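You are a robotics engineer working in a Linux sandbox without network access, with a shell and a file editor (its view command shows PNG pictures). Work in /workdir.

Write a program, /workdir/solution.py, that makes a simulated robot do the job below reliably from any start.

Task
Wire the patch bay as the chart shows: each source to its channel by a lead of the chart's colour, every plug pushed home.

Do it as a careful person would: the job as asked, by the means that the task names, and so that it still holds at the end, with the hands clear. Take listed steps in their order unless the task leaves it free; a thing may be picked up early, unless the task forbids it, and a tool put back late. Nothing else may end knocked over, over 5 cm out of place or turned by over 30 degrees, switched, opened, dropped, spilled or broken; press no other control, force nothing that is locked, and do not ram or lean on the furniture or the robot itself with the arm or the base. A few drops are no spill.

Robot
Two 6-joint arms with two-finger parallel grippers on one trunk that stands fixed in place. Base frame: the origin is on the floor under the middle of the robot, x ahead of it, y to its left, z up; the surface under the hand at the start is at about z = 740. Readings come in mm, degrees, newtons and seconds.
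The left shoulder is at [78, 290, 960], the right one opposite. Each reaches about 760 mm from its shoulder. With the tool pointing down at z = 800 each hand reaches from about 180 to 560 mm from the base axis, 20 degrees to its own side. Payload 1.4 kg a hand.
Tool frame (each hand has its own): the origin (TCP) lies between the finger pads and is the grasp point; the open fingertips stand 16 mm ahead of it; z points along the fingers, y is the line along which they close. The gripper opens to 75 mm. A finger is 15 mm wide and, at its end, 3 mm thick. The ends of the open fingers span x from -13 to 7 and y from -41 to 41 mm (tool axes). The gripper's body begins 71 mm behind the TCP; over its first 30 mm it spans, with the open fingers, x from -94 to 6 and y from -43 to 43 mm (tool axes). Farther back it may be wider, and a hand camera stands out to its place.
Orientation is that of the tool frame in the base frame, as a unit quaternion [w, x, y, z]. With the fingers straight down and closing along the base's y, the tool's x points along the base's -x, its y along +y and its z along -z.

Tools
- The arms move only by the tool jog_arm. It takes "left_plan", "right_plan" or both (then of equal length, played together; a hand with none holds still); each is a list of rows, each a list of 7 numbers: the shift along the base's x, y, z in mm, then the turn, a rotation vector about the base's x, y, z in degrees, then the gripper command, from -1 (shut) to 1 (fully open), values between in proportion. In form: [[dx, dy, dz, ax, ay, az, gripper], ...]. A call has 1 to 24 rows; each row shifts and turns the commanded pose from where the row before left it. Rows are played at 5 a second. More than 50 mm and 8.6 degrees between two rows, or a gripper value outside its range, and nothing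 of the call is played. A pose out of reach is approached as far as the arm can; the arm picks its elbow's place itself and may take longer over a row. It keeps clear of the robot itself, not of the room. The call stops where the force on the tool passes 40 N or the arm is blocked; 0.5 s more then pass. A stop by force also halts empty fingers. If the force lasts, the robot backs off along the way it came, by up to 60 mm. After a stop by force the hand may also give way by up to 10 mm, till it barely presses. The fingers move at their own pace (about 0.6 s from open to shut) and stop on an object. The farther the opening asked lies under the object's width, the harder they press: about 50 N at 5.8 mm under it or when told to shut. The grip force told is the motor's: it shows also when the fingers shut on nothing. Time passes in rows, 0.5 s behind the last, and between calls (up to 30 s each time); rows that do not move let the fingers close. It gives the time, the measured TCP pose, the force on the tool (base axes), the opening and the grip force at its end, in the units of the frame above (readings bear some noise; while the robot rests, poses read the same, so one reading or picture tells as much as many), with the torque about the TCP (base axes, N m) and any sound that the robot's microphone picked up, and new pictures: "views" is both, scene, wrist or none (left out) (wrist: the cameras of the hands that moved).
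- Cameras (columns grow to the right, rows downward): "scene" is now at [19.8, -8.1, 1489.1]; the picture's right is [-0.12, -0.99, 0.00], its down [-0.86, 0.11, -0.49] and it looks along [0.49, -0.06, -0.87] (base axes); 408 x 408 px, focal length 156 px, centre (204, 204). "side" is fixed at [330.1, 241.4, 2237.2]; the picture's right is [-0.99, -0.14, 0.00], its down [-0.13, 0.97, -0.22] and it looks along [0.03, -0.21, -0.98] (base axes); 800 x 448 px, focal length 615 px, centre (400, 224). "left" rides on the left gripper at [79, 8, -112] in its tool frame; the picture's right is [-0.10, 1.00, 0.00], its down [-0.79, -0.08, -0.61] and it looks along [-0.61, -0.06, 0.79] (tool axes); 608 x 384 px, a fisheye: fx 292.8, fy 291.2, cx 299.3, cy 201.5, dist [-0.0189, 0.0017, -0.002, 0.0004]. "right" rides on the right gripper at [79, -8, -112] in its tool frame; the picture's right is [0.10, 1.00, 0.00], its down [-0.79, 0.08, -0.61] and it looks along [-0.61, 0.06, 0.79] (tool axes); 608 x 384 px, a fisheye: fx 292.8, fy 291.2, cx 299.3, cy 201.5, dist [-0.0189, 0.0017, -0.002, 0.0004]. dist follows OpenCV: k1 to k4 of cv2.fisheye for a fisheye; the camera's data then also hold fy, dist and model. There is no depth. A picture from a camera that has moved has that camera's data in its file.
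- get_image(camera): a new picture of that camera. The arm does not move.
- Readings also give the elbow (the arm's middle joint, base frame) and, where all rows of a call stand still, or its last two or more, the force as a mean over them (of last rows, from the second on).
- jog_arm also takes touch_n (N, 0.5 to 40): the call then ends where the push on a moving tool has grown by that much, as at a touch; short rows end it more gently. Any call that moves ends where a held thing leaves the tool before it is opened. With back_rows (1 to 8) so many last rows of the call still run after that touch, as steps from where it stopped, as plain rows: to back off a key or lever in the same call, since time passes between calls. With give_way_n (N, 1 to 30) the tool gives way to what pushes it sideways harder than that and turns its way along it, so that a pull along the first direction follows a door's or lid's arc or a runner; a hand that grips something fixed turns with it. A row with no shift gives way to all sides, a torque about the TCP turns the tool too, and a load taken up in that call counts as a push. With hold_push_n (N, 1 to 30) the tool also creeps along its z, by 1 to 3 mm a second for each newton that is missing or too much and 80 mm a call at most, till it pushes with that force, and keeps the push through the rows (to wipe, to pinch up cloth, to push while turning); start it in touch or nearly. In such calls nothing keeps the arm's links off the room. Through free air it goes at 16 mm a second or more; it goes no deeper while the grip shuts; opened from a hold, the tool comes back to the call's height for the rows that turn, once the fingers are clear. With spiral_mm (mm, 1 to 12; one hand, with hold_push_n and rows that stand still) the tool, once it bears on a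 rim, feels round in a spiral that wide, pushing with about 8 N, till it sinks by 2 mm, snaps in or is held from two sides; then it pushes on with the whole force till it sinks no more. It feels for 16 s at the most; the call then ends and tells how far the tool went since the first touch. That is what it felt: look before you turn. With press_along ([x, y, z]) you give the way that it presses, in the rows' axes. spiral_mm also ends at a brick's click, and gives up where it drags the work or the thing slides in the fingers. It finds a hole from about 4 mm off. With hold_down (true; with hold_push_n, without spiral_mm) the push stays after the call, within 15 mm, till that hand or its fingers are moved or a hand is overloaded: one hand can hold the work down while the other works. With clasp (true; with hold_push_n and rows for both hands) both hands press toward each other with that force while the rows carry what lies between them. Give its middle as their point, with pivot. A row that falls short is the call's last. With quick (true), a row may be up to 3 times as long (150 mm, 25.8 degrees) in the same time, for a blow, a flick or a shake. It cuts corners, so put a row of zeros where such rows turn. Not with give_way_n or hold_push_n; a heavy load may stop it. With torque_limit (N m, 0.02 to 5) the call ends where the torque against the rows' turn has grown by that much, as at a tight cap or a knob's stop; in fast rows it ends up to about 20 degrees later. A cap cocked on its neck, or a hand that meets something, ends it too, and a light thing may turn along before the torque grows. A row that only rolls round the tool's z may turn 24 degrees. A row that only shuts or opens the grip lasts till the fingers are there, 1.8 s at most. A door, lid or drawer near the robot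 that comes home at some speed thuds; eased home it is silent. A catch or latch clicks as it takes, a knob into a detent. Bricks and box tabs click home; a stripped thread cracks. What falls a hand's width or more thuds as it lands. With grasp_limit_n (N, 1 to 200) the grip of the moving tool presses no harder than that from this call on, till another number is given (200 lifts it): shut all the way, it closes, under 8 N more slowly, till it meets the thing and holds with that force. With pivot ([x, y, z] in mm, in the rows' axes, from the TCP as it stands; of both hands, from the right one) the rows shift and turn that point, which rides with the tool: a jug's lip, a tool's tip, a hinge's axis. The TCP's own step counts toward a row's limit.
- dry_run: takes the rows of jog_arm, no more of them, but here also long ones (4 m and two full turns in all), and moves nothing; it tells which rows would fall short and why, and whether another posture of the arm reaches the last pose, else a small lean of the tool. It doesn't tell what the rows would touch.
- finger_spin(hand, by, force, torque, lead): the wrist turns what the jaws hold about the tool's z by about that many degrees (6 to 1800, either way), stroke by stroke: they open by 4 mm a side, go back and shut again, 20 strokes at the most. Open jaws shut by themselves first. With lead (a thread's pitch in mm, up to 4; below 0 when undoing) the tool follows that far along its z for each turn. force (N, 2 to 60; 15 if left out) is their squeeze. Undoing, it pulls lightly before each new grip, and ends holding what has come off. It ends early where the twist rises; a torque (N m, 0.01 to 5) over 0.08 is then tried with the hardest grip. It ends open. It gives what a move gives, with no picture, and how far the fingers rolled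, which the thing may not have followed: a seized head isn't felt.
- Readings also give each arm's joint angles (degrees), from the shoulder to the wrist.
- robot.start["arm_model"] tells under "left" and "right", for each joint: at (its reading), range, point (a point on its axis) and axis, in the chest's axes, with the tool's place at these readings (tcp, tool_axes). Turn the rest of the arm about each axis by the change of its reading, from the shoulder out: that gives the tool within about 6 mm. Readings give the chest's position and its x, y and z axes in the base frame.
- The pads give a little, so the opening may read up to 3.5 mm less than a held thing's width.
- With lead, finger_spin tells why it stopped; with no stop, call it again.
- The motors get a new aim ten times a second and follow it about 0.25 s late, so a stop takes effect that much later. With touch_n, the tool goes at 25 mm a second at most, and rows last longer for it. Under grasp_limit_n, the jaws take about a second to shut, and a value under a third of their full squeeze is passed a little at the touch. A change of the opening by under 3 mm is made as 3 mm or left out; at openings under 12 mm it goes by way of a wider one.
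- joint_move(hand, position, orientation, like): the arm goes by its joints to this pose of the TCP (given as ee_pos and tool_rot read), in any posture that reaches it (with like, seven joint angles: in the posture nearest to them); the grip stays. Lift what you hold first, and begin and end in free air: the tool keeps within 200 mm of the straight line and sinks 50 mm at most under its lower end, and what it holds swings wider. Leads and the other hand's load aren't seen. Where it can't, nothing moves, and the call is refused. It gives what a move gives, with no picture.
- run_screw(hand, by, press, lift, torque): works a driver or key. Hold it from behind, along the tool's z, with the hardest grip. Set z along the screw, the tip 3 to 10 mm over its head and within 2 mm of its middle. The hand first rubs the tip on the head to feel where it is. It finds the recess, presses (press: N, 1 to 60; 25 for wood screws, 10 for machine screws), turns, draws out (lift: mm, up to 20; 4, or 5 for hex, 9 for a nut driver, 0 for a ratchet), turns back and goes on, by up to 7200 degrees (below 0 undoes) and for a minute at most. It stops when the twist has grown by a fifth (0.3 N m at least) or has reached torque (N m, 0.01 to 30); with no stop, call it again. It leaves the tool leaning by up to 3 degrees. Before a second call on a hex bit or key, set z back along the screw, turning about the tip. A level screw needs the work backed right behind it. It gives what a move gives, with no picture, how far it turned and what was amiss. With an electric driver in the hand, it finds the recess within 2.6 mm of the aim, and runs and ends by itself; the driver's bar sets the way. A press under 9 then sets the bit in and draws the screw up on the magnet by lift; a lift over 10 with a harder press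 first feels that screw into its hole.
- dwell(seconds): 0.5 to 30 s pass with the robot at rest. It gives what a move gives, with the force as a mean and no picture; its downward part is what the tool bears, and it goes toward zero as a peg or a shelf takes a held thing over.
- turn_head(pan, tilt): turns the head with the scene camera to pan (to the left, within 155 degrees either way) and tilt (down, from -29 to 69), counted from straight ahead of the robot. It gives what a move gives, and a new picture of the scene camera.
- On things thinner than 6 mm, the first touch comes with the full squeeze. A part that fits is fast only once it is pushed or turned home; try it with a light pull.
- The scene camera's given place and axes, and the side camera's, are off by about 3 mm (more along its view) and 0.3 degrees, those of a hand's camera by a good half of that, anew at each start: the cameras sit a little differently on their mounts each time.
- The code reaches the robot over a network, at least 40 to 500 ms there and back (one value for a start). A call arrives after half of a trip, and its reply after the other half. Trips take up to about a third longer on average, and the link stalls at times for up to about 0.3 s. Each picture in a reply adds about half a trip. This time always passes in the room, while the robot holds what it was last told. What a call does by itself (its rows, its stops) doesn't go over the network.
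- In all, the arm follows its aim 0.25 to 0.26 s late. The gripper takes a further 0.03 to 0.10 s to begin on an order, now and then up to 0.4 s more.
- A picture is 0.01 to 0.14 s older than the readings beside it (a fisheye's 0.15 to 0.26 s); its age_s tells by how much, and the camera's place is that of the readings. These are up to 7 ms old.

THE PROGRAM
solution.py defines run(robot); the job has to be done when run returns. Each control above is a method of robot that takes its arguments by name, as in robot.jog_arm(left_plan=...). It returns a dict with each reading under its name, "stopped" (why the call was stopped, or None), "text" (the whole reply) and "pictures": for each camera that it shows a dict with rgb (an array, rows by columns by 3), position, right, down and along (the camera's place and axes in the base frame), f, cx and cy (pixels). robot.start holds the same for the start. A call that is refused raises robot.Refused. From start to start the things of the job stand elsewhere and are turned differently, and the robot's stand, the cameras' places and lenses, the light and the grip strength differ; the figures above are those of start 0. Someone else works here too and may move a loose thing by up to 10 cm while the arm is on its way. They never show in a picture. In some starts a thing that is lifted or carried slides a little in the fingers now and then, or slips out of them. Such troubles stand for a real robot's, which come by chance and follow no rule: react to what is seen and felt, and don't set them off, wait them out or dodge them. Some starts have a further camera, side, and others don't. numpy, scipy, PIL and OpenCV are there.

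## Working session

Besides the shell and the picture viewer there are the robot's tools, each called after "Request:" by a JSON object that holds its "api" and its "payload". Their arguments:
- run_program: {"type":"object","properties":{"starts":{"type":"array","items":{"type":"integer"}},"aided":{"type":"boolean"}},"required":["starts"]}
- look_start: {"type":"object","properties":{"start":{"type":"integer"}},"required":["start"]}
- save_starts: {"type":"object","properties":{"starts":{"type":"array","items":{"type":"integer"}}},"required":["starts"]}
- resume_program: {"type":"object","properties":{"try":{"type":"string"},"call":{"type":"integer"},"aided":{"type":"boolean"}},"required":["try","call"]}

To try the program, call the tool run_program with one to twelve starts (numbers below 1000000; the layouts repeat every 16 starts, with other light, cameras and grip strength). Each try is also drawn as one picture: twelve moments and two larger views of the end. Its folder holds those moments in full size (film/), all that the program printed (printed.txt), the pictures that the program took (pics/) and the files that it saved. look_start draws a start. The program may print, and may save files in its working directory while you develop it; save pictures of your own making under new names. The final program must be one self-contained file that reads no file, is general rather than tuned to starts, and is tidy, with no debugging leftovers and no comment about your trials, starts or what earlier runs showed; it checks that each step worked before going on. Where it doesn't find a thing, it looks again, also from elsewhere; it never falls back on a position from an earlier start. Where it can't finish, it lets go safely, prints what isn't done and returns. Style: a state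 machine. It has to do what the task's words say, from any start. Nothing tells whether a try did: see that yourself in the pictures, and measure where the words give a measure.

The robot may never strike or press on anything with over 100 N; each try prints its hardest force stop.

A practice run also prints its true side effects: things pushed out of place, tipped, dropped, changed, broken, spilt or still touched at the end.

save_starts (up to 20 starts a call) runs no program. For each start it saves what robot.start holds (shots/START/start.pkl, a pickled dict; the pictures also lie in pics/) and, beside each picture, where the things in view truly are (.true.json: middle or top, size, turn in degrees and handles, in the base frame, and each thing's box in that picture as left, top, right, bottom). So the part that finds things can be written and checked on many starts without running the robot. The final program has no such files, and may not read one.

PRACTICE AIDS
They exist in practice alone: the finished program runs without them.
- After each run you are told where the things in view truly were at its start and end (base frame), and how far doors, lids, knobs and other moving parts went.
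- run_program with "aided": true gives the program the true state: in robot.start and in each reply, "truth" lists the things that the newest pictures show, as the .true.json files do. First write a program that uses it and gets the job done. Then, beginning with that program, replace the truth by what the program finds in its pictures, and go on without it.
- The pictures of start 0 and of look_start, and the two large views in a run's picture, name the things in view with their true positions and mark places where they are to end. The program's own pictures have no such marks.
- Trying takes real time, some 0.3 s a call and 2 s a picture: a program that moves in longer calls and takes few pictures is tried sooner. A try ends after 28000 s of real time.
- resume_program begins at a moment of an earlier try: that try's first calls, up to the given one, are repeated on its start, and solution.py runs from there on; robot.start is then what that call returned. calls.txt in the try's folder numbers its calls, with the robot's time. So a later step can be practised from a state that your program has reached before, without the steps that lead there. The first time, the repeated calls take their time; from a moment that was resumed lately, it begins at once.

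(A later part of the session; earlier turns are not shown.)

```bash
cd /workdir && wc -l src/*.py && cat src/a_base.py src/b_arm.py
```

```text
   206 src/a_base.py
   382 src/b_arm.py
   128 src/c_plug.py
   161 src/d_bay.py
   169 src/e_table.py
    51 src/f_chart.py
   109 src/g_grip.py
   153 src/h_cell.py
   387 src/i_fitter.py
   303 src/j_plan.py
   399 src/k_job.py
  2448 total
import collections
import contextlib
import enum
import functools
import itertools
import re

import cv2
import numpy as np
from scipy.optimize import least_squares, linear_sum_assignment
from scipy.spatial.distance import cdist
from scipy.spatial.transform import Rotation

# ---------------------------------------------------------------------------
# Sizes of the things, in mm
# ---------------------------------------------------------------------------

TABLE_Z = 740.0
COLUMNS = 9
JACK_PITCH = 44.0
JACK_RING_RADIUS = 8.0
ROW_HEIGHTS = (70.0, 34.0)          # sources above, channels below
BAY_DEPTH, BAY_LENGTH, BAY_HEIGHT = 110.0, 428.0, 99.0
# Bay frame: origin at the foot of the front's middle, x into the bay, z up.
JACKS = np.array([[0.0, (COLUMNS // 2 - column) * JACK_PITCH, height]
                  for height in ROW_HEIGHTS for column in range(COLUMNS)])

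PLUG_RADIUS = 7.0
PLUG_HALF = 17.0                    # half the length of the coloured body
PIN_LENGTH = 30.0
BOOT_LENGTH = 12.0
BOOT_RADII = (4.0, 2.8)
CORD_LENGTH = 270.0
CORD_RADIUS = 2.3
COLOURS = ("red", "blue", "yellow")

UP = np.array([0.0, 0.0, 1.0])
NOWHERE = np.zeros((0, 3))                  # no points at all
CAMERA = np.array([79.0, 0.0, -112.0])      # in the tool's frame


# ---------------------------------------------------------------------------
# Geometry
# ---------------------------------------------------------------------------

def unit(v):
    v = np.asarray(v, float)
    return v / np.maximum(np.linalg.norm(v, axis=-1, keepdims=True), 1e-9)


def turn(vector):
    """Rotation matrix of a rotation vector in degrees."""
    return cv2.Rodrigues(np.radians(np.asarray(vector, float)))[0]


def turn_vector(matrix):
    return np.degrees(Rotation.from_matrix(matrix).as_rotvec())


def heading(yaw):
    return np.array([np.cos(np.radians(yaw)), np.sin(np.radians(yaw)), 0.0])


def yaw_of(v):
    return float(np.degrees(np.arctan2(v[1], v[0])))


def wrap(angle):
    return (angle + 180.0) % 360.0 - 180.0


def cheapest(options, default=None):
    """Of tuples that begin with a cost, the one that costs least."""
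    return min(options, key=lambda option: option[0], default=default)


def attitude(yaw, tilt, roll=0.0):
    """Tool axes: fingers down, swung forward by tilt, leant right by roll, turned by yaw."""
    return turn([0, 0, yaw]) @ turn([roll, 0, 0]) @ turn([0, -tilt, 0]) @ np.diag([-1.0, 1.0, -1.0])


def angles_of(rotation):
    """The yaw, tilt and roll of an attitude."""
    yaw, roll, pitch = Rotation.from_matrix(rotation @ np.diag([-1.0, 1.0, -1.0])).as_euler("ZXY", degrees=True)
    return np.array([yaw, -pitch, roll])


class Frame:
    """A rigid pose: maps points of its own axes into those of its parent."""

    def __init__(self, origin, axes):
        self.origin, self.axes = np.array(origin, float), np.array(axes, float)

    def __call__(self, points):
        return np.asarray(points, float) @ self.axes.T + self.origin

    def __matmul__(self, other):
        return Frame(self(other.origin), self.axes @ other.axes)

    @property
    def inverse(self):
        return Frame(-self.axes.T @ self.origin, self.axes.T)

    def nudged(self, shift, rotation=(0, 0, 0), about=None):
        """Turned about a point (the origin unless given) and shifted, both in the parent's axes."""
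        about, step = self.origin if about is None else about, turn(rotation)
        return Frame(about + step @ (self.origin - about) + shift, step @ self.axes)


def sample(image, uv):
    """Bilinear samples of an image at any array of pixel positions."""
    flat = np.nan_to_num(uv.reshape(-1, 2), nan=-9.0).astype(np.float32)
    count = len(flat)
    flat = np.pad(flat, ((0, -count % 512), (0, 0))).reshape(-1, 512, 2)
    out = cv2.remap(image, flat, None, cv2.INTER_LINEAR, borderMode=cv2.BORDER_REPLICATE)
    return out.reshape((-1,) + image.shape[2:])[:count].reshape(uv.shape[:-1] + image.shape[2:])


class View:
    """A hand camera's picture and the camera's pose (axes: right, down, along)."""

    def __init__(self, picture, camera):
        self.rgb = np.asarray(picture["rgb"])
        self.focal = np.array([picture["f"], picture.get("fy", picture["f"])], float)
        self.centre = np.array([picture["cx"], picture["cy"]], float)
        self.dist = np.array(picture["dist"], float)
        self.camera = camera
        self.layers = {}

    def placed(self, camera):
        """The same picture with another camera pose."""
        other = object.__new__(View)
        other.__dict__.update(self.__dict__, camera=camera)
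        return other

    def mask_hand(self, mount, opening):
        """Note which pixels show the room: those inside the lens's circle and off the long, black fingers."""
        height, width = self.rgb.shape[:2]
        grid = np.stack(np.meshgrid(np.arange(width), np.arange(height)), -1)
        hand, half = np.zeros((height, width), np.uint8), opening / 2
        fingers = ((9, half + 7, 20), (-9, half + 7, 20), (9, half + 34, -45), (-94, half + 34, -50))
        for part in (fingers, ((9, 54, -52), (9, 60, -110), (-94, 54, -52))):
            corners = self.placed(mount).project([(x, side * y, z) for side in (-1, 1) for x, y, z in part])
            cv2.fillConvexPoly(hand, cv2.convexHull(np.round(corners).astype(np.int32)), 1)
        shade = cv2.morphologyEx(cv2.blur(self.rgb.max(-1), (3, 3)), cv2.MORPH_CLOSE, np.ones((41, 1)))
        dark = hand * (shade < 1.5 * np.percentile(shade[hand > 0], 40) + 18)
        lens = np.linalg.norm((grid - self.centre) / self.focal, axis=-1) < 1.02
        self.layers["clear"] = np.float32(lens & (cv2.dilate(dark, np.ones((5, 3))) == 0))

    def _stretch(self, theta):
        t, k = theta * theta, self.dist
        return 1 + t * (k[0] + t * (k[1] + t * (k[2] + t * k[3])))

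    def project(self, points):
        local = (np.asarray(points, float) - self.camera.origin) @ self.camera.axes
        radius = np.maximum(np.hypot(local[..., 0], local[..., 1]), 1e-9)
        theta = np.minimum(np.arctan2(radius, local[..., 2]), 1.7)
        return self.centre + self.focal * local[..., :2] * (theta * self._stretch(theta) / radius)[..., None]

    def rays(self, uv):
        xy = (np.asarray(uv, float) - self.centre) / self.focal
        bent = np.maximum(np.linalg.norm(xy, axis=-1), 1e-9)
        theta = bent
        for _ in range(5):
            theta = bent / self._stretch(theta)
        local = np.concatenate([xy * (np.sin(theta) / bent)[..., None], np.cos(theta)[..., None]], -1)
        return local @ self.camera.axes.T

    def shows(self, uv, margin=3):
        """Which pixel positions lie in the picture and inside the lens's circle."""
        height, width = self.rgb.shape[:2]
        return ((uv[..., 0] > margin) & (uv[..., 0] < width - 1 - margin)
                & (uv[..., 1] > margin) & (uv[..., 1] < height - 1 - margin)
                & (np.linalg.norm((uv - self.centre) / self.focal, axis=-1) < 1.02))

    def clear(self, uv):
        """Which pixel positions show the room rather than the gripper."""
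        return self.shows(uv) & (sample(self.layers["clear"], uv) > 0.99)

    def layer(self, name):
        """Brightness, how strongly each pixel has one of the leads' colours, or whether it lies at any of them."""
        if name not in self.layers:
            smooth = cv2.GaussianBlur(self.rgb.astype(np.float32), (0, 0), 0.6)
            r, g, b = cv2.split(smooth)
            self.layers.update(
                grey=(r + g + b) / 3,
                red=(r - np.maximum(g, b)) / (r + g + 24),
                blue=(b - r) / (b + r + 24),
                yellow=(g - b) / (g + b + 24) - 1.5 * np.maximum((r - g) / (r + g + 24) - 0.2, 0))
            strongest = np.max([self.layers[colour] for colour in COLOURS], 0)
            self.layers["coloured"] = cv2.dilate(np.float32(strongest > 0.22), np.ones((5, 5)))
        return self.layers[name]

    def open_to(self, colour, uv):
        """Which pixel positions keep off the leads of the other colours, which may hide a plug."""
        if "other than " + colour not in self.layers:
            others = np.max([self.layer(other) for other in COLOURS if other != colour], 0)
            self.layers["other than " + colour] = cv2.dilate(np.float32(others > 0.38), np.ones((7, 7)))
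        return sample(self.layers["other than " + colour], uv) < 0.5

    def chroma(self, colour):
        """A colour difference that is zero for greys; unlike a ratio, it keeps edges where they are."""
        if "chroma " + colour not in self.layers:
            r, g, b = cv2.split(cv2.GaussianBlur(self.rgb.astype(np.float32), (0, 0), 0.6))
            self.layers.update({"chroma red": r - g, "chroma blue": b - r, "chroma yellow": g - b})
        return self.layers["chroma " + colour]


# ---------------------------------------------------------------------------
# Arms
# ---------------------------------------------------------------------------

class Setback(Exception):
    """A step did not work; the job looks again and plans anew."""


class Snag(Setback):
    """A hand has caught a cord that holds it back."""


class Chain:
    """An arm's kinematics, from the model that the robot gives."""

    USED = [0, 1, 3, 4, 5, 6]       # of the seven angles in a reading, one never moves

    def __init__(self, start, hand):
        model = start["arm_model"][hand]
        chest = Frame(start["chest position"], np.array(start["chest axes"], float).T)
        self.zero = np.array(model["at"], float)[self.USED]
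        self.low, self.high = np.array(model["range"], float)[self.USED].T
        self.points = chest(model["point"])[self.USED]
        self.hinges = unit(np.array(model["axis"], float)[self.USED] @ chest.axes.T)
        u, _, v = np.linalg.svd(chest.axes @ np.array(model["tool_axes"], float).T)
        self.tool = Frame(chest(model["tcp"]), u @ v)

    def links(self, joints):
        """The tool's pose, and each joint's point and axis."""
        rotation, shift = np.eye(3), np.zeros(3)
        points, hinges = np.empty((6, 3)), np.empty((6, 3))
        for i in range(6):
            points[i], hinges[i] = rotation @ self.points[i] + shift, rotation @ self.hinges[i]
            step = turn(hinges[i] * (joints[i] - self.zero[i]))
            rotation, shift = step @ rotation, step @ (shift - points[i]) + points[i]
        return Frame(shift, rotation) @ self.tool, points, hinges

    def pose(self, joints):
        return self.links(joints)[0]

    def jacobian(self, joints, point=None):
        """Shift of a point on the tool (mm) and turn of the tool (degrees) per degree of each joint."""
        tool, points, hinges = self.links(joints)
        lever = (tool.origin if point is None else point) - points
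        return np.vstack([np.radians(np.cross(hinges, lever).T), hinges.T])

    def solve(self, pose):
        """Joint angles, elbow up, for a tool pose; None if it is too far. Limits are not checked.

        The first joint swings the arm's plane, the next three bend in it, and the last two meet
        in the wrist, so the angles follow in closed form.
        """
        def swing(hinge, a, b):
            return np.degrees(np.arctan2(hinge @ np.cross(a, b), a @ b - (a @ hinge) * (b @ hinge)))

        p, h, change = self.points, self.hinges, pose @ self.tool.inverse
        wrist = p[5] + h[5] * ((p[4] - p[5]) @ h[5])
        goal = change(wrist)
        first = swing(h[0], wrist - p[0], goal - p[0])
        back = turn(-first * h[0])
        rotation, goal = back @ change.axes, back @ (goal - p[0]) + p[0]
        last = rotation @ h[5]
        if abs(last @ h[1]) > 0.9995:
            return None
        sideways = unit(np.cross(last, h[1])) * np.sign(np.cross(h[5], h[1]) @ h[4])
        pitch = swing(h[1], h[4], sideways)
        level = turn(pitch * h[1])
        fifth = swing(h[4], h[5], level.T @ last)
        sixth = swing(h[5], h[4], (level @ turn(fifth * h[4])).T @ rotation @ h[4])
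        upper, fore, reach = (v - h[1] * (v @ h[1]) for v in (
            p[2] - p[1], p[3] - p[2], goal - level @ (wrist - p[3]) - p[1]))
        cosine = (reach @ reach - upper @ upper - fore @ fore) / (2 * np.linalg.norm(upper) * np.linalg.norm(fore))
        if abs(cosine) > 1:
            return None
        bend = swing(h[1], upper, fore)
        third = np.sign(bend) * np.degrees(np.arccos(cosine)) - bend
        second = swing(h[1], upper + turn(third * h[1]) @ fore, reach)
        senses = np.sign(h[1:4] @ h[1])
        return wrap(self.zero + [first, *(senses * [second, third, pitch - second - third]), fifth, sixth])

    def polish(self, joints, pose):
        """Joint angles that meet a pose exactly, from angles that nearly do."""
        for _ in range(2):
            tool = self.pose(joints)
            error = np.concatenate([pose.origin - tool.origin, turn_vector(pose.axes @ tool.axes.T)])
            joints = joints + np.linalg.lstsq(self.jacobian(joints), error, rcond=1e-4)[0]
        return joints


def gap(a, b):
    """Distance (mm) and angle (degrees) between two poses."""
    return np.linalg.norm(b.origin - a.origin), np.linalg.norm(turn_vector(b.axes @ a.axes.T))


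class Arm:
    """One soft arm, steered in joint angles so that friction, backlash and give can be made up for."""

    STIFFNESS = np.array([80.0, 80.0, 80.0, 10.0, 10.0, 10.0])      # N m per radian
    FRICTION = np.array([0.48, 1.1, 0.88, 0.8, 0.64, 0.54])         # degrees that a moving joint lags
    BACKLASH = np.array([0.15, 0.1, 0.05, 0.55, 0.6, 1.4])          # degrees that a link trails its motor
    MARGINS = np.array([[4.0, 4.0, 30.0, 4.0, 6.0, 4.0],            # degrees kept from the joints' lower limits
                        [4.0, 4.0, 10.0, 4.0, 6.0, 4.0]])           # and from their upper ones
    LAST_ROOM = -2.5                                                # how far corrections may eat into them
    CORD_REACH = 220.0                                              # a caught cord is taut before a hand has gone so far
    MOST_LAG = (176.0, 34.0)                                        # a little more counts as a blocked arm
    GIRTHS = np.repeat([68.0, 68.0, 52.0, 40.0, 52.0], 6)           # room that the robot keeps round the skeleton

    def __init__(self, robot, hand):
        self.robot, self.hand, self.side = robot, hand, 1 if hand == "left" else -1
        self.fellow = None          # the other arm
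        self.chain = Chain(robot.start, hand)
        self.offsets = np.zeros(6)
        self.lags = np.array([-self.FRICTION, self.FRICTION])
        self.aim = self.reading = self.chain.polish(self.chain.zero, self.read_pose(robot.start))
        self.cut_short = False      # whether a call has ended early since the aim was last told outright
        self.sense = np.zeros(6)
        self.force = 0.0
        self.trail = []             # the aims since the fingers were down among the cords, while one may hang on them
        self.opening = self.width = robot.start[hand + "_grip_width"]
        self.mount = None
        self.view = None
        self.gripped = None         # where a plug was meant to sit in the fingers, in the tool's frame
        self.held = None            # where it was last seen to sit

    # -- where the arm is

    def read_pose(self, reply):
        w, x, y, z = reply[self.hand + "_tool_rot"]
        return Frame(reply[self.hand + "_ee_pos"], Rotation.from_quat([x, y, z, w]).as_matrix())

    @property
    def joints(self):
        """The best guess of the true joint angles."""
        return self.reading + self.offsets - self.BACKLASH * np.tanh((self.aim - self.reading) / 0.3)

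    @property
    def pose(self):
        return self.chain.pose(self.joints)

    def room(self, pose):
        """Degrees that all joints have to spare in a pose; below zero if it lies beyond the arm.

        Each 2 mm between the hand's camera and the robot's own stand count as a degree.
        """
        joints = self.chain.solve(pose)
        if joints is None:
            return -90.0
        joints, (x, _, z) = joints - self.offsets, pose(CAMERA)
        spare = np.array([joints - self.chain.low, self.chain.high - joints]) - self.MARGINS
        return float(min(spare.min(), (x - np.interp(z, (880, 910), (202, 158))) / 2))

    def solve(self, pose, spare=0.0):
        """True joint angles for a pose, or None if it lies beyond the arm."""
        return self.chain.polish(self.chain.solve(pose), pose) if self.room(pose) > spare else None

    def nearest(self, pose):
        """True joint angles that come as close to a pose as the arm can."""
        def miss(joints):
            tool = self.chain.pose(joints)
            return np.concatenate([tool.origin - pose.origin, 2 * turn_vector(tool.axes @ pose.axes.T)])

        low, high = [self.chain.low, self.chain.high] + self.offsets + [[1], [-1]] * (self.MARGINS + self.LAST_ROOM)
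        return least_squares(miss, self.joints, bounds=(np.minimum(low, self.joints - 0.1), np.maximum(high, self.joints + 0.1))).x

    @property
    def strained(self):
        """Whether something pulls on the hand; the soft wrist tells of a sideways pull sooner than the force does."""
        return self.force > 12.5 or self.force > 6 and abs(self.aim - self.reading)[4] > 5.5

    @property
    def adrift(self):
        """Whether the robot's commanded pose may differ from the reckoned aim."""
        return self.cut_short or np.any(np.abs(self.aim - self.reading) > 3.5 * self.FRICTION)

    def radial(self, point):
        """The yaw in which the arm reaches a point without turning its wrist."""
        return yaw_of(point - self.chain.points[0])

    def skeleton(self, joints):
        """Points along the forearm, the hand and the camera's bracket."""
        pose, (_, _, elbow, pitch, _, wrist), _ = self.chain.links(joints)
        palm = pose([-30, 0, -60])
        ends = ((elbow, pitch), (pitch, wrist), (wrist, palm), (palm, pose.origin), (wrist, pose(CAMERA)))
        return np.vstack([np.linspace(a, b, 6) for a, b in ends])

    def distance(self, joints, others):
        """How much room is left between this arm and its fellow."""
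        return (cdist(self.skeleton(joints), self.fellow.skeleton(others)) - np.add.outer(self.GIRTHS, self.GIRTHS)).min()

    def give(self, joints, force, point=None):
        """Degrees by which the motors must aim past the joints to bear with a pure force on a point of the tool."""
        return np.degrees(np.degrees(self.chain.jacobian(joints, point)[:3]).T @ force / 1000 / self.STIFFNESS)

    def way(self, direction):
        """Degrees of each joint per mm of straight travel."""
        return np.linalg.solve(self.chain.jacobian(self.joints), np.concatenate([unit(direction), np.zeros(3)]))

    # -- talking to the robot

    def take(self, reply):
        """Note what a reply tells of this arm. After a stop, both arms aim at where they are."""
        read = self.read_pose(reply)
        self.reading = self.chain.polish(np.array(reply[self.hand + "_joint angles"], float)[Chain.USED], read)
        self.width = reply[self.hand + "_grip_width"]
        self.force = np.linalg.norm(reply[self.hand + "_wrist_force"])
        if reply["stopped"]:
            self.aim, self.cut_short = self.reading, True
        picture = reply["pictures"].get(self.hand)
        if picture is not None:
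            if self.mount is None:
                u, _, v = np.linalg.svd(np.array([picture[k] for k in ("right", "down", "along")], float).T)
                self.mount = read.inverse @ Frame(picture["position"], u @ v)
            self.view = View(picture, self.pose @ self.mount)
            self.view.mask_hand(self.mount, self.width)

    def send(self, aims, look):
        """Play one call, with a row for each aim."""
        aims = [self.aim] + aims
        poses, grip = [self.chain.pose(aim) for aim in aims], float(np.clip(self.opening / 37.5 - 1, -1, 1))
        rows = [[*np.round([*(b.origin - a.origin), *turn_vector(b.axes @ a.axes.T)], 6).tolist(), grip]
                for a, b in zip(poses, poses[1:])]
        reply = self.robot.jog_arm(**{self.hand + "_plan": rows}, **({"views": "wrist"} if look else {}))
        self.aim = aims[-1]
        short = re.search(r"out of reach.*\(row (\d+): ([^;]*); short by ([\d.]+) mm", reply["text"])
        if short:
            row = int(short[1])
            missing = min(float(short[3]) / (gap(poses[row - 1], poses[row])[0] + 1e-6), 1)
            self.aim, self.cut_short = aims[row] + missing * (aims[row - 1] - aims[row]), True
        before = self.chain.pose(self.reading)
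        self.take(reply)
        self.fellow.take(reply)
        if short and not reply["stopped"] and not np.any(np.array(rows)[:, :6]):        # it has only given up a strain
            self.aim = self.chain.polish(self.aim, Frame(poses[-1].origin, before.axes))
        elif reply["stopped"] or short:
            raise Setback(f"the {self.hand} arm: {reply['stopped'] or short[2]}")

    def play(self, aims, rest=1, look=False, opening=None):
        """Send the motors through these aims, one a row, and wait `rest` rows."""
        if opening is not None:
            self.opening = opening
        rows = [self.aim]
        for aim in aims:
            distance, angle = gap(self.chain.pose(rows[-1]), self.chain.pose(aim))
            rows += list(np.linspace(rows[-1], aim, int(max(distance / 44, angle / 7.5)) + 2)[1:])
        rows = rows[1:] + rows[-1:] * (rest + look)
        calls = -(-len(rows) // 24)
        for call in range(calls):
            self.send(rows[call * len(rows) // calls:(call + 1) * len(rows) // calls], look and call == calls - 1)

    def restate_aim(self):
        """In free air, tell the robot the aim outright if it is in doubt; rows only ever add to the last one."""
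        if self.adrift:
            pose = self.chain.pose(self.aim)
            with contextlib.suppress(self.robot.Refused):
                reply = self.robot.joint_move(hand=self.hand, position=pose.origin.tolist(), like=np.insert(self.aim, 2, 0).tolist(),
                                              orientation=np.roll(Rotation.from_matrix(pose.axes).as_quat(), 1).tolist())
                self.cut_short = False
                self.take(reply)
                self.fellow.take(reply)

    def grip(self, opening, look=False):
        self.play([], rest=4, look=look, opening=opening)

    def let_go(self, opening):
        """Stop bearing on what the fingers hold, and open them."""
        self.held = None
        self.play([self.reading], rest=0)
        self.grip(opening)

    # -- moving

    def paced(self, path, speed):
        """Joint angles along a path, one set a row, easing in and out."""
        poses = [self.chain.pose(joints) for joints in path]
        costs = [max(distance / speed, angle / min(7.0, speed / 4), np.abs(b - a).max() / 9)
                 for (distance, angle), a, b in zip(map(gap, poses, poses[1:]), path, path[1:])]
        marks = np.concatenate([[0], np.cumsum(costs)])
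        count = int(np.ceil(marks[-1])) + 2
        paces = np.minimum(np.minimum(np.arange(1, count + 1) / 2, (np.arange(count, 0, -1) / 3) ** 1.5), 1)
        stations = np.cumsum(paces) / paces.sum() * marks[-1]
        return np.array([np.interp(stations, marks, column) for column in np.transpose(path)]).T

    def aims_for(self, targets):
        """Motor aims that bring the links to these true angles against friction and backlash."""
        aims, here = [], self.joints
        for target in targets:
            moving = np.abs(target - here) > 0.04
            self.sense = np.where(moving, np.sign(target - here), self.sense)
            here = np.where(moving, target, here)
            lag = np.where(self.sense > 0, self.lags[1], self.lags[0]) * np.abs(self.sense)
            aims.append(target - self.offsets + self.sense * self.BACKLASH + lag)
        return aims

    def line(self, start, end):
        """Joint angles along a straight line, leaving out what is beyond reach on the way."""
        first, last = angles_of(start.axes), angles_of(end.axes)
        count = int(max(np.linalg.norm(end.origin - start.origin) / 25, np.abs(last - first).max() / 8)) + 1
        poses = [Frame(start.origin + share * (end.origin - start.origin), attitude(*(first + share * (last - first))))
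                 for share in np.linspace(0, 1, count + 1)[1:]]
        return [self.solve(pose, self.LAST_ROOM) for pose in poses if self.room(pose) > self.LAST_ROOM]

    def feel_way(self, aims, **options):
        """Play aims; if the hand is then held back, take it back along its trail."""
        self.play(aims, **options)
        self.trail += aims
        if self.strained:
            self.play([])
        if self.strained:
            trail, self.trail = self.trail, self.trail[:1]
            self.play(trail[::-1])
            raise Snag(f"the {self.hand} hand has caught a cord")
        if gap(self.chain.pose(self.trail[0]), self.chain.pose(self.aim))[0] > self.CORD_REACH:
            self.trail = []

    def follow(self, *poses, speed=40.0, **options):
        """Go in straight lines through poses, as far as they are within reach; in short steps while a cord may catch."""
        path = [self.joints] * 2
        for start, end in zip((self.pose,) + poses, poses):
            path += self.line(start, end)
        if self.room(poses[-1]) <= self.LAST_ROOM:
            path.append(self.nearest(poses[-1]))
        aims = self.aims_for(self.paced(path, speed))
        while self.trail:
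            places = np.array([self.chain.pose(aim).origin for aim in [self.aim] + aims])
            count = max(np.sum(np.cumsum(np.linalg.norm(np.diff(places, axis=0), axis=1)) < 62), 1)
            if count >= len(aims) - 1:
                return self.feel_way(aims, **options)
            self.feel_way(aims[:count], rest=0)
            aims = aims[count:]
        self.play(aims, **options)

    def move(self, *poses, **options):
        """Follow poses to the last one, which has to be within reach."""
        if self.room(poses[-1]) < self.LAST_ROOM:
            raise Setback(f"the {self.hand} arm can't reach {np.round(poses[-1].origin)}")
        self.follow(*poses, **options)

    def settle(self, pose, direction, run=8.0, **options):
        """Come to a pose exactly, by a run-up in which every joint already turns as it will next."""
        target, self.trail = self.solve(pose, self.LAST_ROOM), []
        if target is None:
            raise Setback(f"the {self.hand} arm can't reach {np.round(pose.origin)}")
        way = np.linalg.solve(self.chain.jacobian(target), np.concatenate([unit(direction), np.zeros(3)]))
        sense = np.where(way < 0, -1.0, 1.0)
        back = target - run * way - sense * (0.1 + 0.3 * self.FRICTION + 0.3 * self.BACKLASH)
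        there = list(self.paced([self.joints, back], 25.0)[1:])
        ahead = [back + share * (target - back) for share in (0.0, 0.35, 0.65, 0.85, 0.95, 1.0)]
        self.play(self.aims_for(there + ahead), **options)
        self.lags[(sense > 0).astype(int), np.arange(6)] = sense * np.clip(sense * (self.aim - self.reading), 0, 2.5 * self.FRICTION)

    def bounded(self, give):
        """As much of a give as the robot allows."""
        here = self.chain.pose(self.reading)
        for share in 0.985 ** np.arange(90):
            aim = self.reading + share * give
            if (np.all(np.array(gap(here, self.chain.pose(aim))) < self.MOST_LAG)
                    and np.all((aim > self.chain.low + 2) & (aim < self.chain.high - 2))):
                break
        return share * give

    def press(self, force, point, advance=0.0, wiggle=0.0, rows=4, **options):
        """Bear with a pure force on a point of the tool, expecting it to yield by `advance` mm.

        With a wiggle, the tool then circles about that point by so many degrees, which frees a canted pin.
        """
        way = self.way(force)
        give = self.bounded(self.give(self.joints, force, point) + advance * way + np.where(way > 0, self.lags[1], self.lags[0]))
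        aims = list(np.linspace(self.aim, self.reading + give, rows + 1)[1:])
        if wiggle:
            across = unit(np.cross(UP, force))
            turns = np.hstack([np.zeros((2, 3)), wiggle * np.array([across, np.cross(unit(force), across)])])
            swings = np.linalg.solve(self.chain.jacobian(self.joints, point), turns.T)
            aims += [self.reading + self.bounded(give + size * swings @ heading(45 * row)[:2])
                     for row, size in enumerate([0.5] + [1] * 8 + [0.5, 0])]
        self.play(aims, **options)

    def relax(self, **options):
        """Stop bearing on anything."""
        for rows in (5, 1):
            self.play(np.linspace(self.aim, self.reading, rows + 1)[1:], **(options if rows == 1 else {"rest": 0}))
```

```bash
cd /workdir && cat src/j_plan.py
```

```text
# ---------------------------------------------------------------------------
# Planning
# ---------------------------------------------------------------------------

Hold = collections.namedtuple("Hold", "cost arm plug grip")     # without a grip, the lead has to be shifted first
Move = collections.namedtuple("Move", "cost lead stance hold landing")
NO_HOLD = Hold(np.inf, None, None, None)
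NO_MOVE = Move(np.inf, None, None, None, None)


def nearness(a, b, reach):
    """From 0, for sets of points that keep `reach` apart as seen from above, to 1 where they touch."""
    return 1 - cdist(a[:, :2], b[:, :2]).min(initial=reach) / reach


def clash(new, old):
    """What it costs to lay one lead where another lies: plugs get buried, lie on cords or can be mixed up."""
    plugs, others = new.plug_points, old.plug_points
    if not old.plugs:
        return 16 * nearness(plugs, old.cord, 70) ** 2      # fingers that reach under a finished wire catch it
    return (12 * nearness(new.points, others, 36) + 8 * nearness(plugs, old.cord, 55) ** 2
            + 3 * nearness(new.cord, old.cord, 25) + 2 * (new.colour == old.colour) * nearness(plugs, others, 90))


class Planner(Fitter):
    """Chooses the next move.

    One lead is wired at a time: while its first plug goes in, the other is laid on a free part of
    the table, to be picked up next. A plug in a source's jack bars the straight way to the channel
    beneath, which the hand then reaches leaning to a side where the sources are still empty.
    """

    # Rolls of the hand, what they cost, and how many sources on that side they need empty at a channel.
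    ROLLS = ((0, 0.0, 0), (22, 0.4, 1), (-22, 0.4, 1), (47, 1.2, 2), (-47, 1.2, 2))
    # Landings of the free plug: its x, its y from the first jack, its yaw, and how far its cord then draws it back.
    LANDINGS = ((-112, 200, 62, 56), (-124, 105, 60, -22))
    BOWS = [(bend, 1) for bend in range(-180, 181, 30)] + [(bend, 2) for bend in (-150, -120, -90, 90, 120, 150)]
    CRAMPED_COST = 3.5
    SHIFT_COST = 7.0
    LAYING_COST = 2.0
    DRAGGING_COST = 25.0
    LANDING_SCATTER = 45.0          # how far from its aim a hanging plug may come down

    def __init__(self, robot):
        super().__init__(robot)
        self.chart = []
        self.dropped = set()        # wires that have been given up
        self.table = None           # the corners of the part of the table where things can safely lie
        self.failed_holds = []
        self.failed_stances = collections.Counter()
        self.known_stances = {}

    def wires_with(self, plugs):
        """The wires that have so many of their plugs in."""
        return [wire for wire in self.chart
                if sum(jack in self.filled for jack in wire.jacks) == plugs and wire not in self.dropped]

    def wire_of(self, jack):
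        return next(wire for wire in self.chart if jack in wire.jacks)

    def others(self, lead=None):
        """The leads that lie about besides one; the finished wires count as one lead."""
        loops = np.vstack([NOWHERE] + [self.loop(wire).cord for wire in self.wires_with(2)])
        return [other for other in self.leads if other is not lead] + [Lead(None, [], loops)]

    def loose(self, colour):
        """The loose leads of a colour, the surest first."""
        leads = [lead for lead in self.leads if lead.colour == colour and lead.jack is None]
        return sorted((lead for lead in leads if len(lead.plugs) == 2 or lead.plugs[0].quality > 0.7 and len(lead.cord) > 8),
                      key=lambda lead: -sum(plug.quality for plug in lead.plugs))

    def wanted(self, colour):
        return sum(wire.colour == colour for wire in self.wires_with(0))

    def note_table(self):
        """The table stands square to the robot, and reaches at least as far as the leads on it."""
        corners = self.bay([(x, y, 0) for x in (-150, BAY_DEPTH) for y in (-BAY_LENGTH / 2, BAY_LENGTH / 2)])
        seen = np.vstack([corners] + [lead.points for lead in self.leads if len(lead.plugs) == 2])
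        self.table = np.array([np.minimum(seen.min(0) + 25, corners.min(0)), np.maximum(seen.max(0) - 25, corners.max(0))])[:, :2]

    def brink(self, points, margin=0.0):
        """What it costs to lay points beyond where the table is known to be, or within a margin of that."""
        inside = np.clip(points[:, :2], self.table[0] + margin, self.table[1] - margin)
        return (np.abs(points[:, :2] - inside).max() / 16) ** 2

    # -- what the arms can do

    def try_stance(self, arm, jack, roll, cost, neighbours):
        """The stance with a roll at a jack, or None if the arm can't take it while the other holds the bay."""
        column, side, empty = jack % COLUMNS, int(np.sign(roll)), set()
        if jack >= COLUMNS:
            empty = {column + side * step for step in range(int(neighbours > 1), neighbours + 1)} & set(range(COLUMNS))
        stance = Stance(cost, arm, jack, roll, frozenset(empty))
        poses = [self.at_jack(USUAL_HOLD, stance, depth, self.bay) for depth in (-22, 30, 12)]
        room = min(map(arm.room, poses + [self.over_jack(USUAL_HOLD, stance)]))
        spare = arm.room(self.at_jack(USUAL_HOLD, stance, 45, self.bay))        # a sagging arm has further to reach
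        if min(room, spare) < 1 or not self.hold_pose(arm.fellow, jack, poses[-1]):
            return None
        joints = arm.chain.solve(poses[-1])
        aim = joints + arm.give(joints, 24 * self.bay.axes[:, 0], poses[-1](USUAL_HOLD.tip))
        if np.any((aim < arm.chain.low + 3) | (aim > arm.chain.high - 3)):
            return None
        cost += 2 * max(1 - room / 10, 0) + 3 * max(1 - spare / 18, 0)
        if neighbours > 1 and jack >= COLUMNS:
            cost += 0.8 * (side * (self.wire_of(column).jacks[1] - jack) > 0)       # the cord from above runs that way
            if column + side in range(COLUMNS):
                stance = stance._replace(tight=frozenset({column, jack + side}))
        return stance._replace(cost=cost)

    def stances(self, jack, filled):
        """The stances at a jack that are open while some jacks are filled, best first."""
        key = (jack, self.bay)
        if key not in self.known_stances:
            tried = (self.try_stance(arm, jack, *roll) for arm in self.arms for roll in self.ROLLS)
            self.known_stances[key] = list(filter(None, tried))
        found = []
        for stance in self.known_stances[key]:
            if stance.empty.isdisjoint(filled):
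                cramped = len(stance.tight.intersection(filled)) == 2
                found.append(stance._replace(cost=stance.cost + self.CRAMPED_COST * cramped + 1.5 * self.failed_stances[stance[1:]]))
        return sorted(found, key=lambda stance: stance.cost)

    def surroundings(self, plug):
        """Points of the other plugs and the cords round a plug."""
        parts = [NOWHERE]
        for lead in self.others():
            parts.append(lead.cord[np.linalg.norm(lead.cord - plug.boot, axis=1) > 25] if plug in lead.plugs else lead.cord)
            parts += [np.linspace(other.boot, other.tip, 12) + side * np.cross(UP, other.axis)
                      for other in lead.plugs if other is not plug for side in (-5, 5)]
        points = np.vstack(parts)
        return points[np.linalg.norm((points - plug.centre)[:, :2], axis=1) < 70]

    def failures(self, plug):
        """The holds that have failed on a plug where it lies now."""
        return [old for old in self.failed_holds if old.grip and old.plug.gap(plug) < 25]

    def best_hold(self, arm, plug, grips, around=NOWHERE):
        """The best of some grips for a plug on the table."""
        best, failed = NO_HOLD, self.failures(plug)
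        for grip in grips:
            if grip.cost >= best.cost:
                break
            pose = grip.on(plug)
            room = arm.room(pose)
            if room < 2 or arm.room(self.hover(pose)) < 0 or self.hand_clearance(pose) < 6:
                continue
            cost = grip.cost + max(1 - room / 10, 0) + 2 * np.clip(1 - finger_clearance(plug, grip, around) / 6, 0, 1.5)
            cost += sum(0.8 + (old.arm is arm) * (0.7 + 1.5 * (old.grip is grip)) for old in failed if old.grip.tilt == grip.tilt)
            best = cheapest([best, Hold(cost, arm, plug, grip)])
        return best

    def plugging_hold(self, arm, plug, around=NOWHERE):
        """The best way for an arm to take a plug so that it can be plugged in."""
        across = np.clip((100 - arm.side * plug.centre[1]) / 50, 0, 6)
        failed = sum(old.arm is arm and old.grip is None and old.plug.gap(plug) < 60 for old in self.failed_holds)
        shift = Hold(self.SHIFT_COST + across + 4 * failed, arm, plug, None)
        return cheapest([self.best_hold(arm, plug, PLUGGING_GRIPS, around), shift])

    def holds(self, lead):
        """The best holds on a loose lead for each arm and side of the landing; the cord's bend should face that side."""
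        holds = collections.defaultdict(lambda: NO_HOLD if lead.plugs else Hold(self.SHIFT_COST, None, None, None))
        for (plug, other), arm in itertools.product(zip(lead.plugs, lead.plugs[::-1]), self.arms):
            hold, bend = self.plugging_hold(arm, plug, self.surroundings(plug)), np.cross(plug.axis, other.centre - plug.centre)[2]
            for side in (1, -1):
                cost = hold.cost + (side * bend <= 0) + 2 * (other is plug)
                holds[arm, side] = cheapest([holds[arm, side], hold._replace(cost=cost)])
        return holds

    # -- the order of work

    def second_move(self, lead):
        """The move that brings the free plug of a lead in a jack to its own jack."""
        plug, jack = lead.plugs[0], sum(self.wire_of(lead.jack).jacks) - lead.jack
        holds = {arm: self.plugging_hold(arm, plug, self.surroundings(plug)) for arm in self.arms}
        return cheapest((Move(stance.cost + holds[stance.arm].cost, lead, stance, holds[stance.arm], None)
                         for stance in self.stances(jack, self.filled)), NO_MOVE)

    def first_move(self):
        """The move that begins the cheapest order of all the wires that are left."""
        stock = []
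        for colour in COLOURS:
            known = self.loose(colour)
            known = known[:max(sum(len(lead.plugs) == 2 for lead in known), self.wanted(colour))]
            stock += known + [Lead(colour, []) for _ in range(self.wanted(colour) - len(known))]
        holds, loops = {lead: self.holds(lead) for lead in stock}, {wire: self.loop(wire) for wire in self.chart}

        @functools.cache
        def landing(jack, side, shape):
            """A landing, the arms that can make it, what it costs each arm to pick up, and how it clashes."""
            (x, y, yaw, drawn), wire = shape, self.wire_of(jack)
            y = JACKS[jack, 1] + side * y
            x += np.interp(abs(y), (BAY_LENGTH / 2 - 30, BAY_LENGTH / 2 + 30), (0, 22))     # further from the table's edge
            plug = Plug(wire.colour, self.bay([x, y, PLUG_RADIUS]), self.bay.axes @ heading(side * yaw))
            lying = [Plug(plug.colour, plug.centre - (drawn + swing) * plug.axis, heading(plug.yaw + side * swing))
                     for swing in (-12, 4, 20)]
            half = self.half_plugged(jack, lying[1])
            picks = {arm: self.brink(half.plug_points) + np.mean([self.plugging_hold(arm, each).cost for each in lying]) for arm in self.arms}
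            clashes = {lead: max(clash(half, lead), clash(loops[wire], lead)) for lead in stock}
            clashes.update({other: clash(half, loops[other]) for other in self.chart})
            return plug, [arm for arm in self.arms if self.hanging(arm, USUAL_HOLD, plug.tip, 35)], picks, clashes

        stances = functools.cache(self.stances)

        @functools.cache
        def routes(wires):
            """The ways to do one of the wires that are left, whichever lead is used."""
            done = [wire for wire in self.chart if wire not in wires and wire not in self.dropped]
            filled, found = frozenset(self.filled).union(*(wire.jacks for wire in done)), []
            for wire, order, side, shape in itertools.product(wires, (1, -1), (1, -1), self.LANDINGS):
                first, second = wire.jacks[::order]
                plug, able, picks, clashes = landing(first, side, shape)
                cost = min((stance.cost + picks[stance.arm] for stance in stances(second, filled | {first})), default=np.inf)
                best = {stance.arm: stance for stance in stances(first, filled)[::-1] if stance.arm in able}
                if best and cost < np.inf:
                    found.append((cost + sum(clashes[other] for other in done), wire, side, plug, clashes, best.values()))
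            return found

        @functools.cache
        def plan(wires, leads):
            best = NO_MOVE if wires else NO_MOVE._replace(cost=0.0)
            for cost, wire, side, plug, clashes, options in routes(wires):
                cost += sum(map(clashes.get, leads))
                for lead in leads:
                    if lead.colour == wire.colour:
                        rest = cost - clashes[lead] + plan(wires - {wire}, leads - {lead}).cost
                        for stance in options:
                            hold = holds[lead][stance.arm, side]
                            if rest + stance.cost + hold.cost < best.cost:
                                best = Move(rest + stance.cost + hold.cost, lead, stance, hold, plug)
            return best

        return plan(frozenset(self.wires_with(0)), frozenset(stock))

    # -- shifting a lead to where it can be taken

    def places(self, lead, taken, taker):
        """Places for the plug by which a lead is taken, best first, at which an arm can then pick it up well."""
        others, places = self.others(lead), []
        points = [(x, y) for x in (-135, -115, -95) for y in range(-420, 421, 30)]
        points += [(x, side * y) for x in range(-60, 141, 40) for y in range(270, 421, 30) for side in (1, -1)]
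        for (x, y), yaw in itertools.product(points, range(-120, 121, 15)):
            plug = Plug(lead.colour, self.bay([x, y, PLUG_RADIUS]), self.bay.axes @ heading(yaw))
            pose = PLUGGING_GRIPS[0].on(plug)
            room = min(taker.room(pose), taker.room(self.hover(pose)))
            if room > 3 and self.hand_clearance(pose) > 12:
                cost = sum(clash(Lead(lead.colour, [plug]), other) for other in others)
                places.append((cost + 2 * max(1 - room / 15, 0) + plug.gap(taken) / 400, plug))
        return sorted(places, key=lambda place: place[0])

    def layouts(self, lead, taken, plug, loops):
        """The ways in which a lead can lie when the plug by which it is taken has come to a place, and what they cost.

        Its other end stays where it is if the cord allows that; a loose lead can also be laid down anew,
        so that its other plug lands well away from the table's edge and from the loops of finished wires, which throw it off.
        """
        ends = [jack_plug(self.bay, lead.jack, lead.colour)] if lead.jack is not None else lead.plugs
        for end in ends:
            if (end is not taken and np.linalg.norm(plug.boot - 60 * plug.axis - end.boot + 60 * end.axis) < 140
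                    and not nearness(*(Lead(lead.colour, [each]).points for each in (plug, end)), 28)):
                laid = Lead(lead.colour, [plug], cord_between(plug, end), lead.jack)
                yield self.brink(laid.points if lead.jack is None else laid.plug_points), laid
        scatter = self.LANDING_SCATTER
        for bow in self.BOWS if lead.jack is None else ():
            cord, last = bow_behind(plug, *bow)
            landing = Lead(lead.colour, [last]).points
            clear = [box_clearance(self.bay.inverse(points), self.obstacles()).min()
                     for points in (cord, np.linspace(plug.centre, last.boot, 12), landing)]
            if np.all(np.greater(clear, (5, 15, 35))):
                risk = (2 * self.brink(cord) + 4 * self.brink(landing, scatter) + 30 * nearness(landing, loops, scatter)
                        + 0.07 * self.brink(cord, 2 * scatter) + 0.15 * self.brink(landing, 2 * scatter))
                yield self.LAYING_COST + abs(bow[0]) * bow[1] ** 2 / 500 + (abs(bow[0]) > 150) + risk, Lead(lead.colour, [plug, last], cord)

    def best_layout(self, arm, held, lead, taken, places):
        """The best layout that an arm can give a lead with a plug held so, and what it costs."""
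        others, best = self.others(lead), (np.inf, None)
        for cost, plug in itertools.takewhile(lambda place: place[0] < best[0], places):
            pose = pose_for(held, plug)
            if min(arm.room(pose), arm.room(pose.nudged(45 * UP))) < 3 or self.hand_clearance(pose) < 12:
                continue
            for extra, laid in self.layouts(lead, taken, plug, others[-1].cord):
                total = cost + extra + 4 * (len(laid.plugs) == 2 and held.axis @ USUAL_HOLD.axis < 0)       # held backward
                if total < best[0] and all(self.hanging(arm, held, last.tip, 25) for last in laid.plugs[1:]):
                    best = cheapest([best, (total + 0.3 * sum(clash(other, laid) for other in others), laid)])
        return best

    def hold_for_shift(self, move):
        """The best way to take a lead so that it can be laid down again within better reach."""
        holds = []
        for plug in move.lead.plugs:
            places = self.places(move.lead, plug, move.stance.arm)
            for arm, flipped in itertools.product(self.arms, (False, True)):
                grips = [grip for grip in PLAIN_GRIPS if (abs(grip.swing) > 90) == flipped]
                hold = self.best_hold(arm, plug, grips, self.surroundings(plug))
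                if hold.grip:
                    cost, _ = self.best_layout(arm, hold.grip.held(plug.colour), move.lead, plug, places)
                    holds.append(hold._replace(cost=hold.cost + cost))
        for plug, arm in itertools.product(move.lead.plugs, self.arms):
            if cheapest(holds, NO_HOLD).cost > self.DRAGGING_COST and np.linalg.norm(self.way_out(plug)) > 30:
                hold = self.best_hold(arm, plug, DRAGGING_GRIPS, self.surroundings(plug))
                holds.append(hold._replace(cost=hold.cost + self.DRAGGING_COST))
        return cheapest(holds, NO_HOLD)
```

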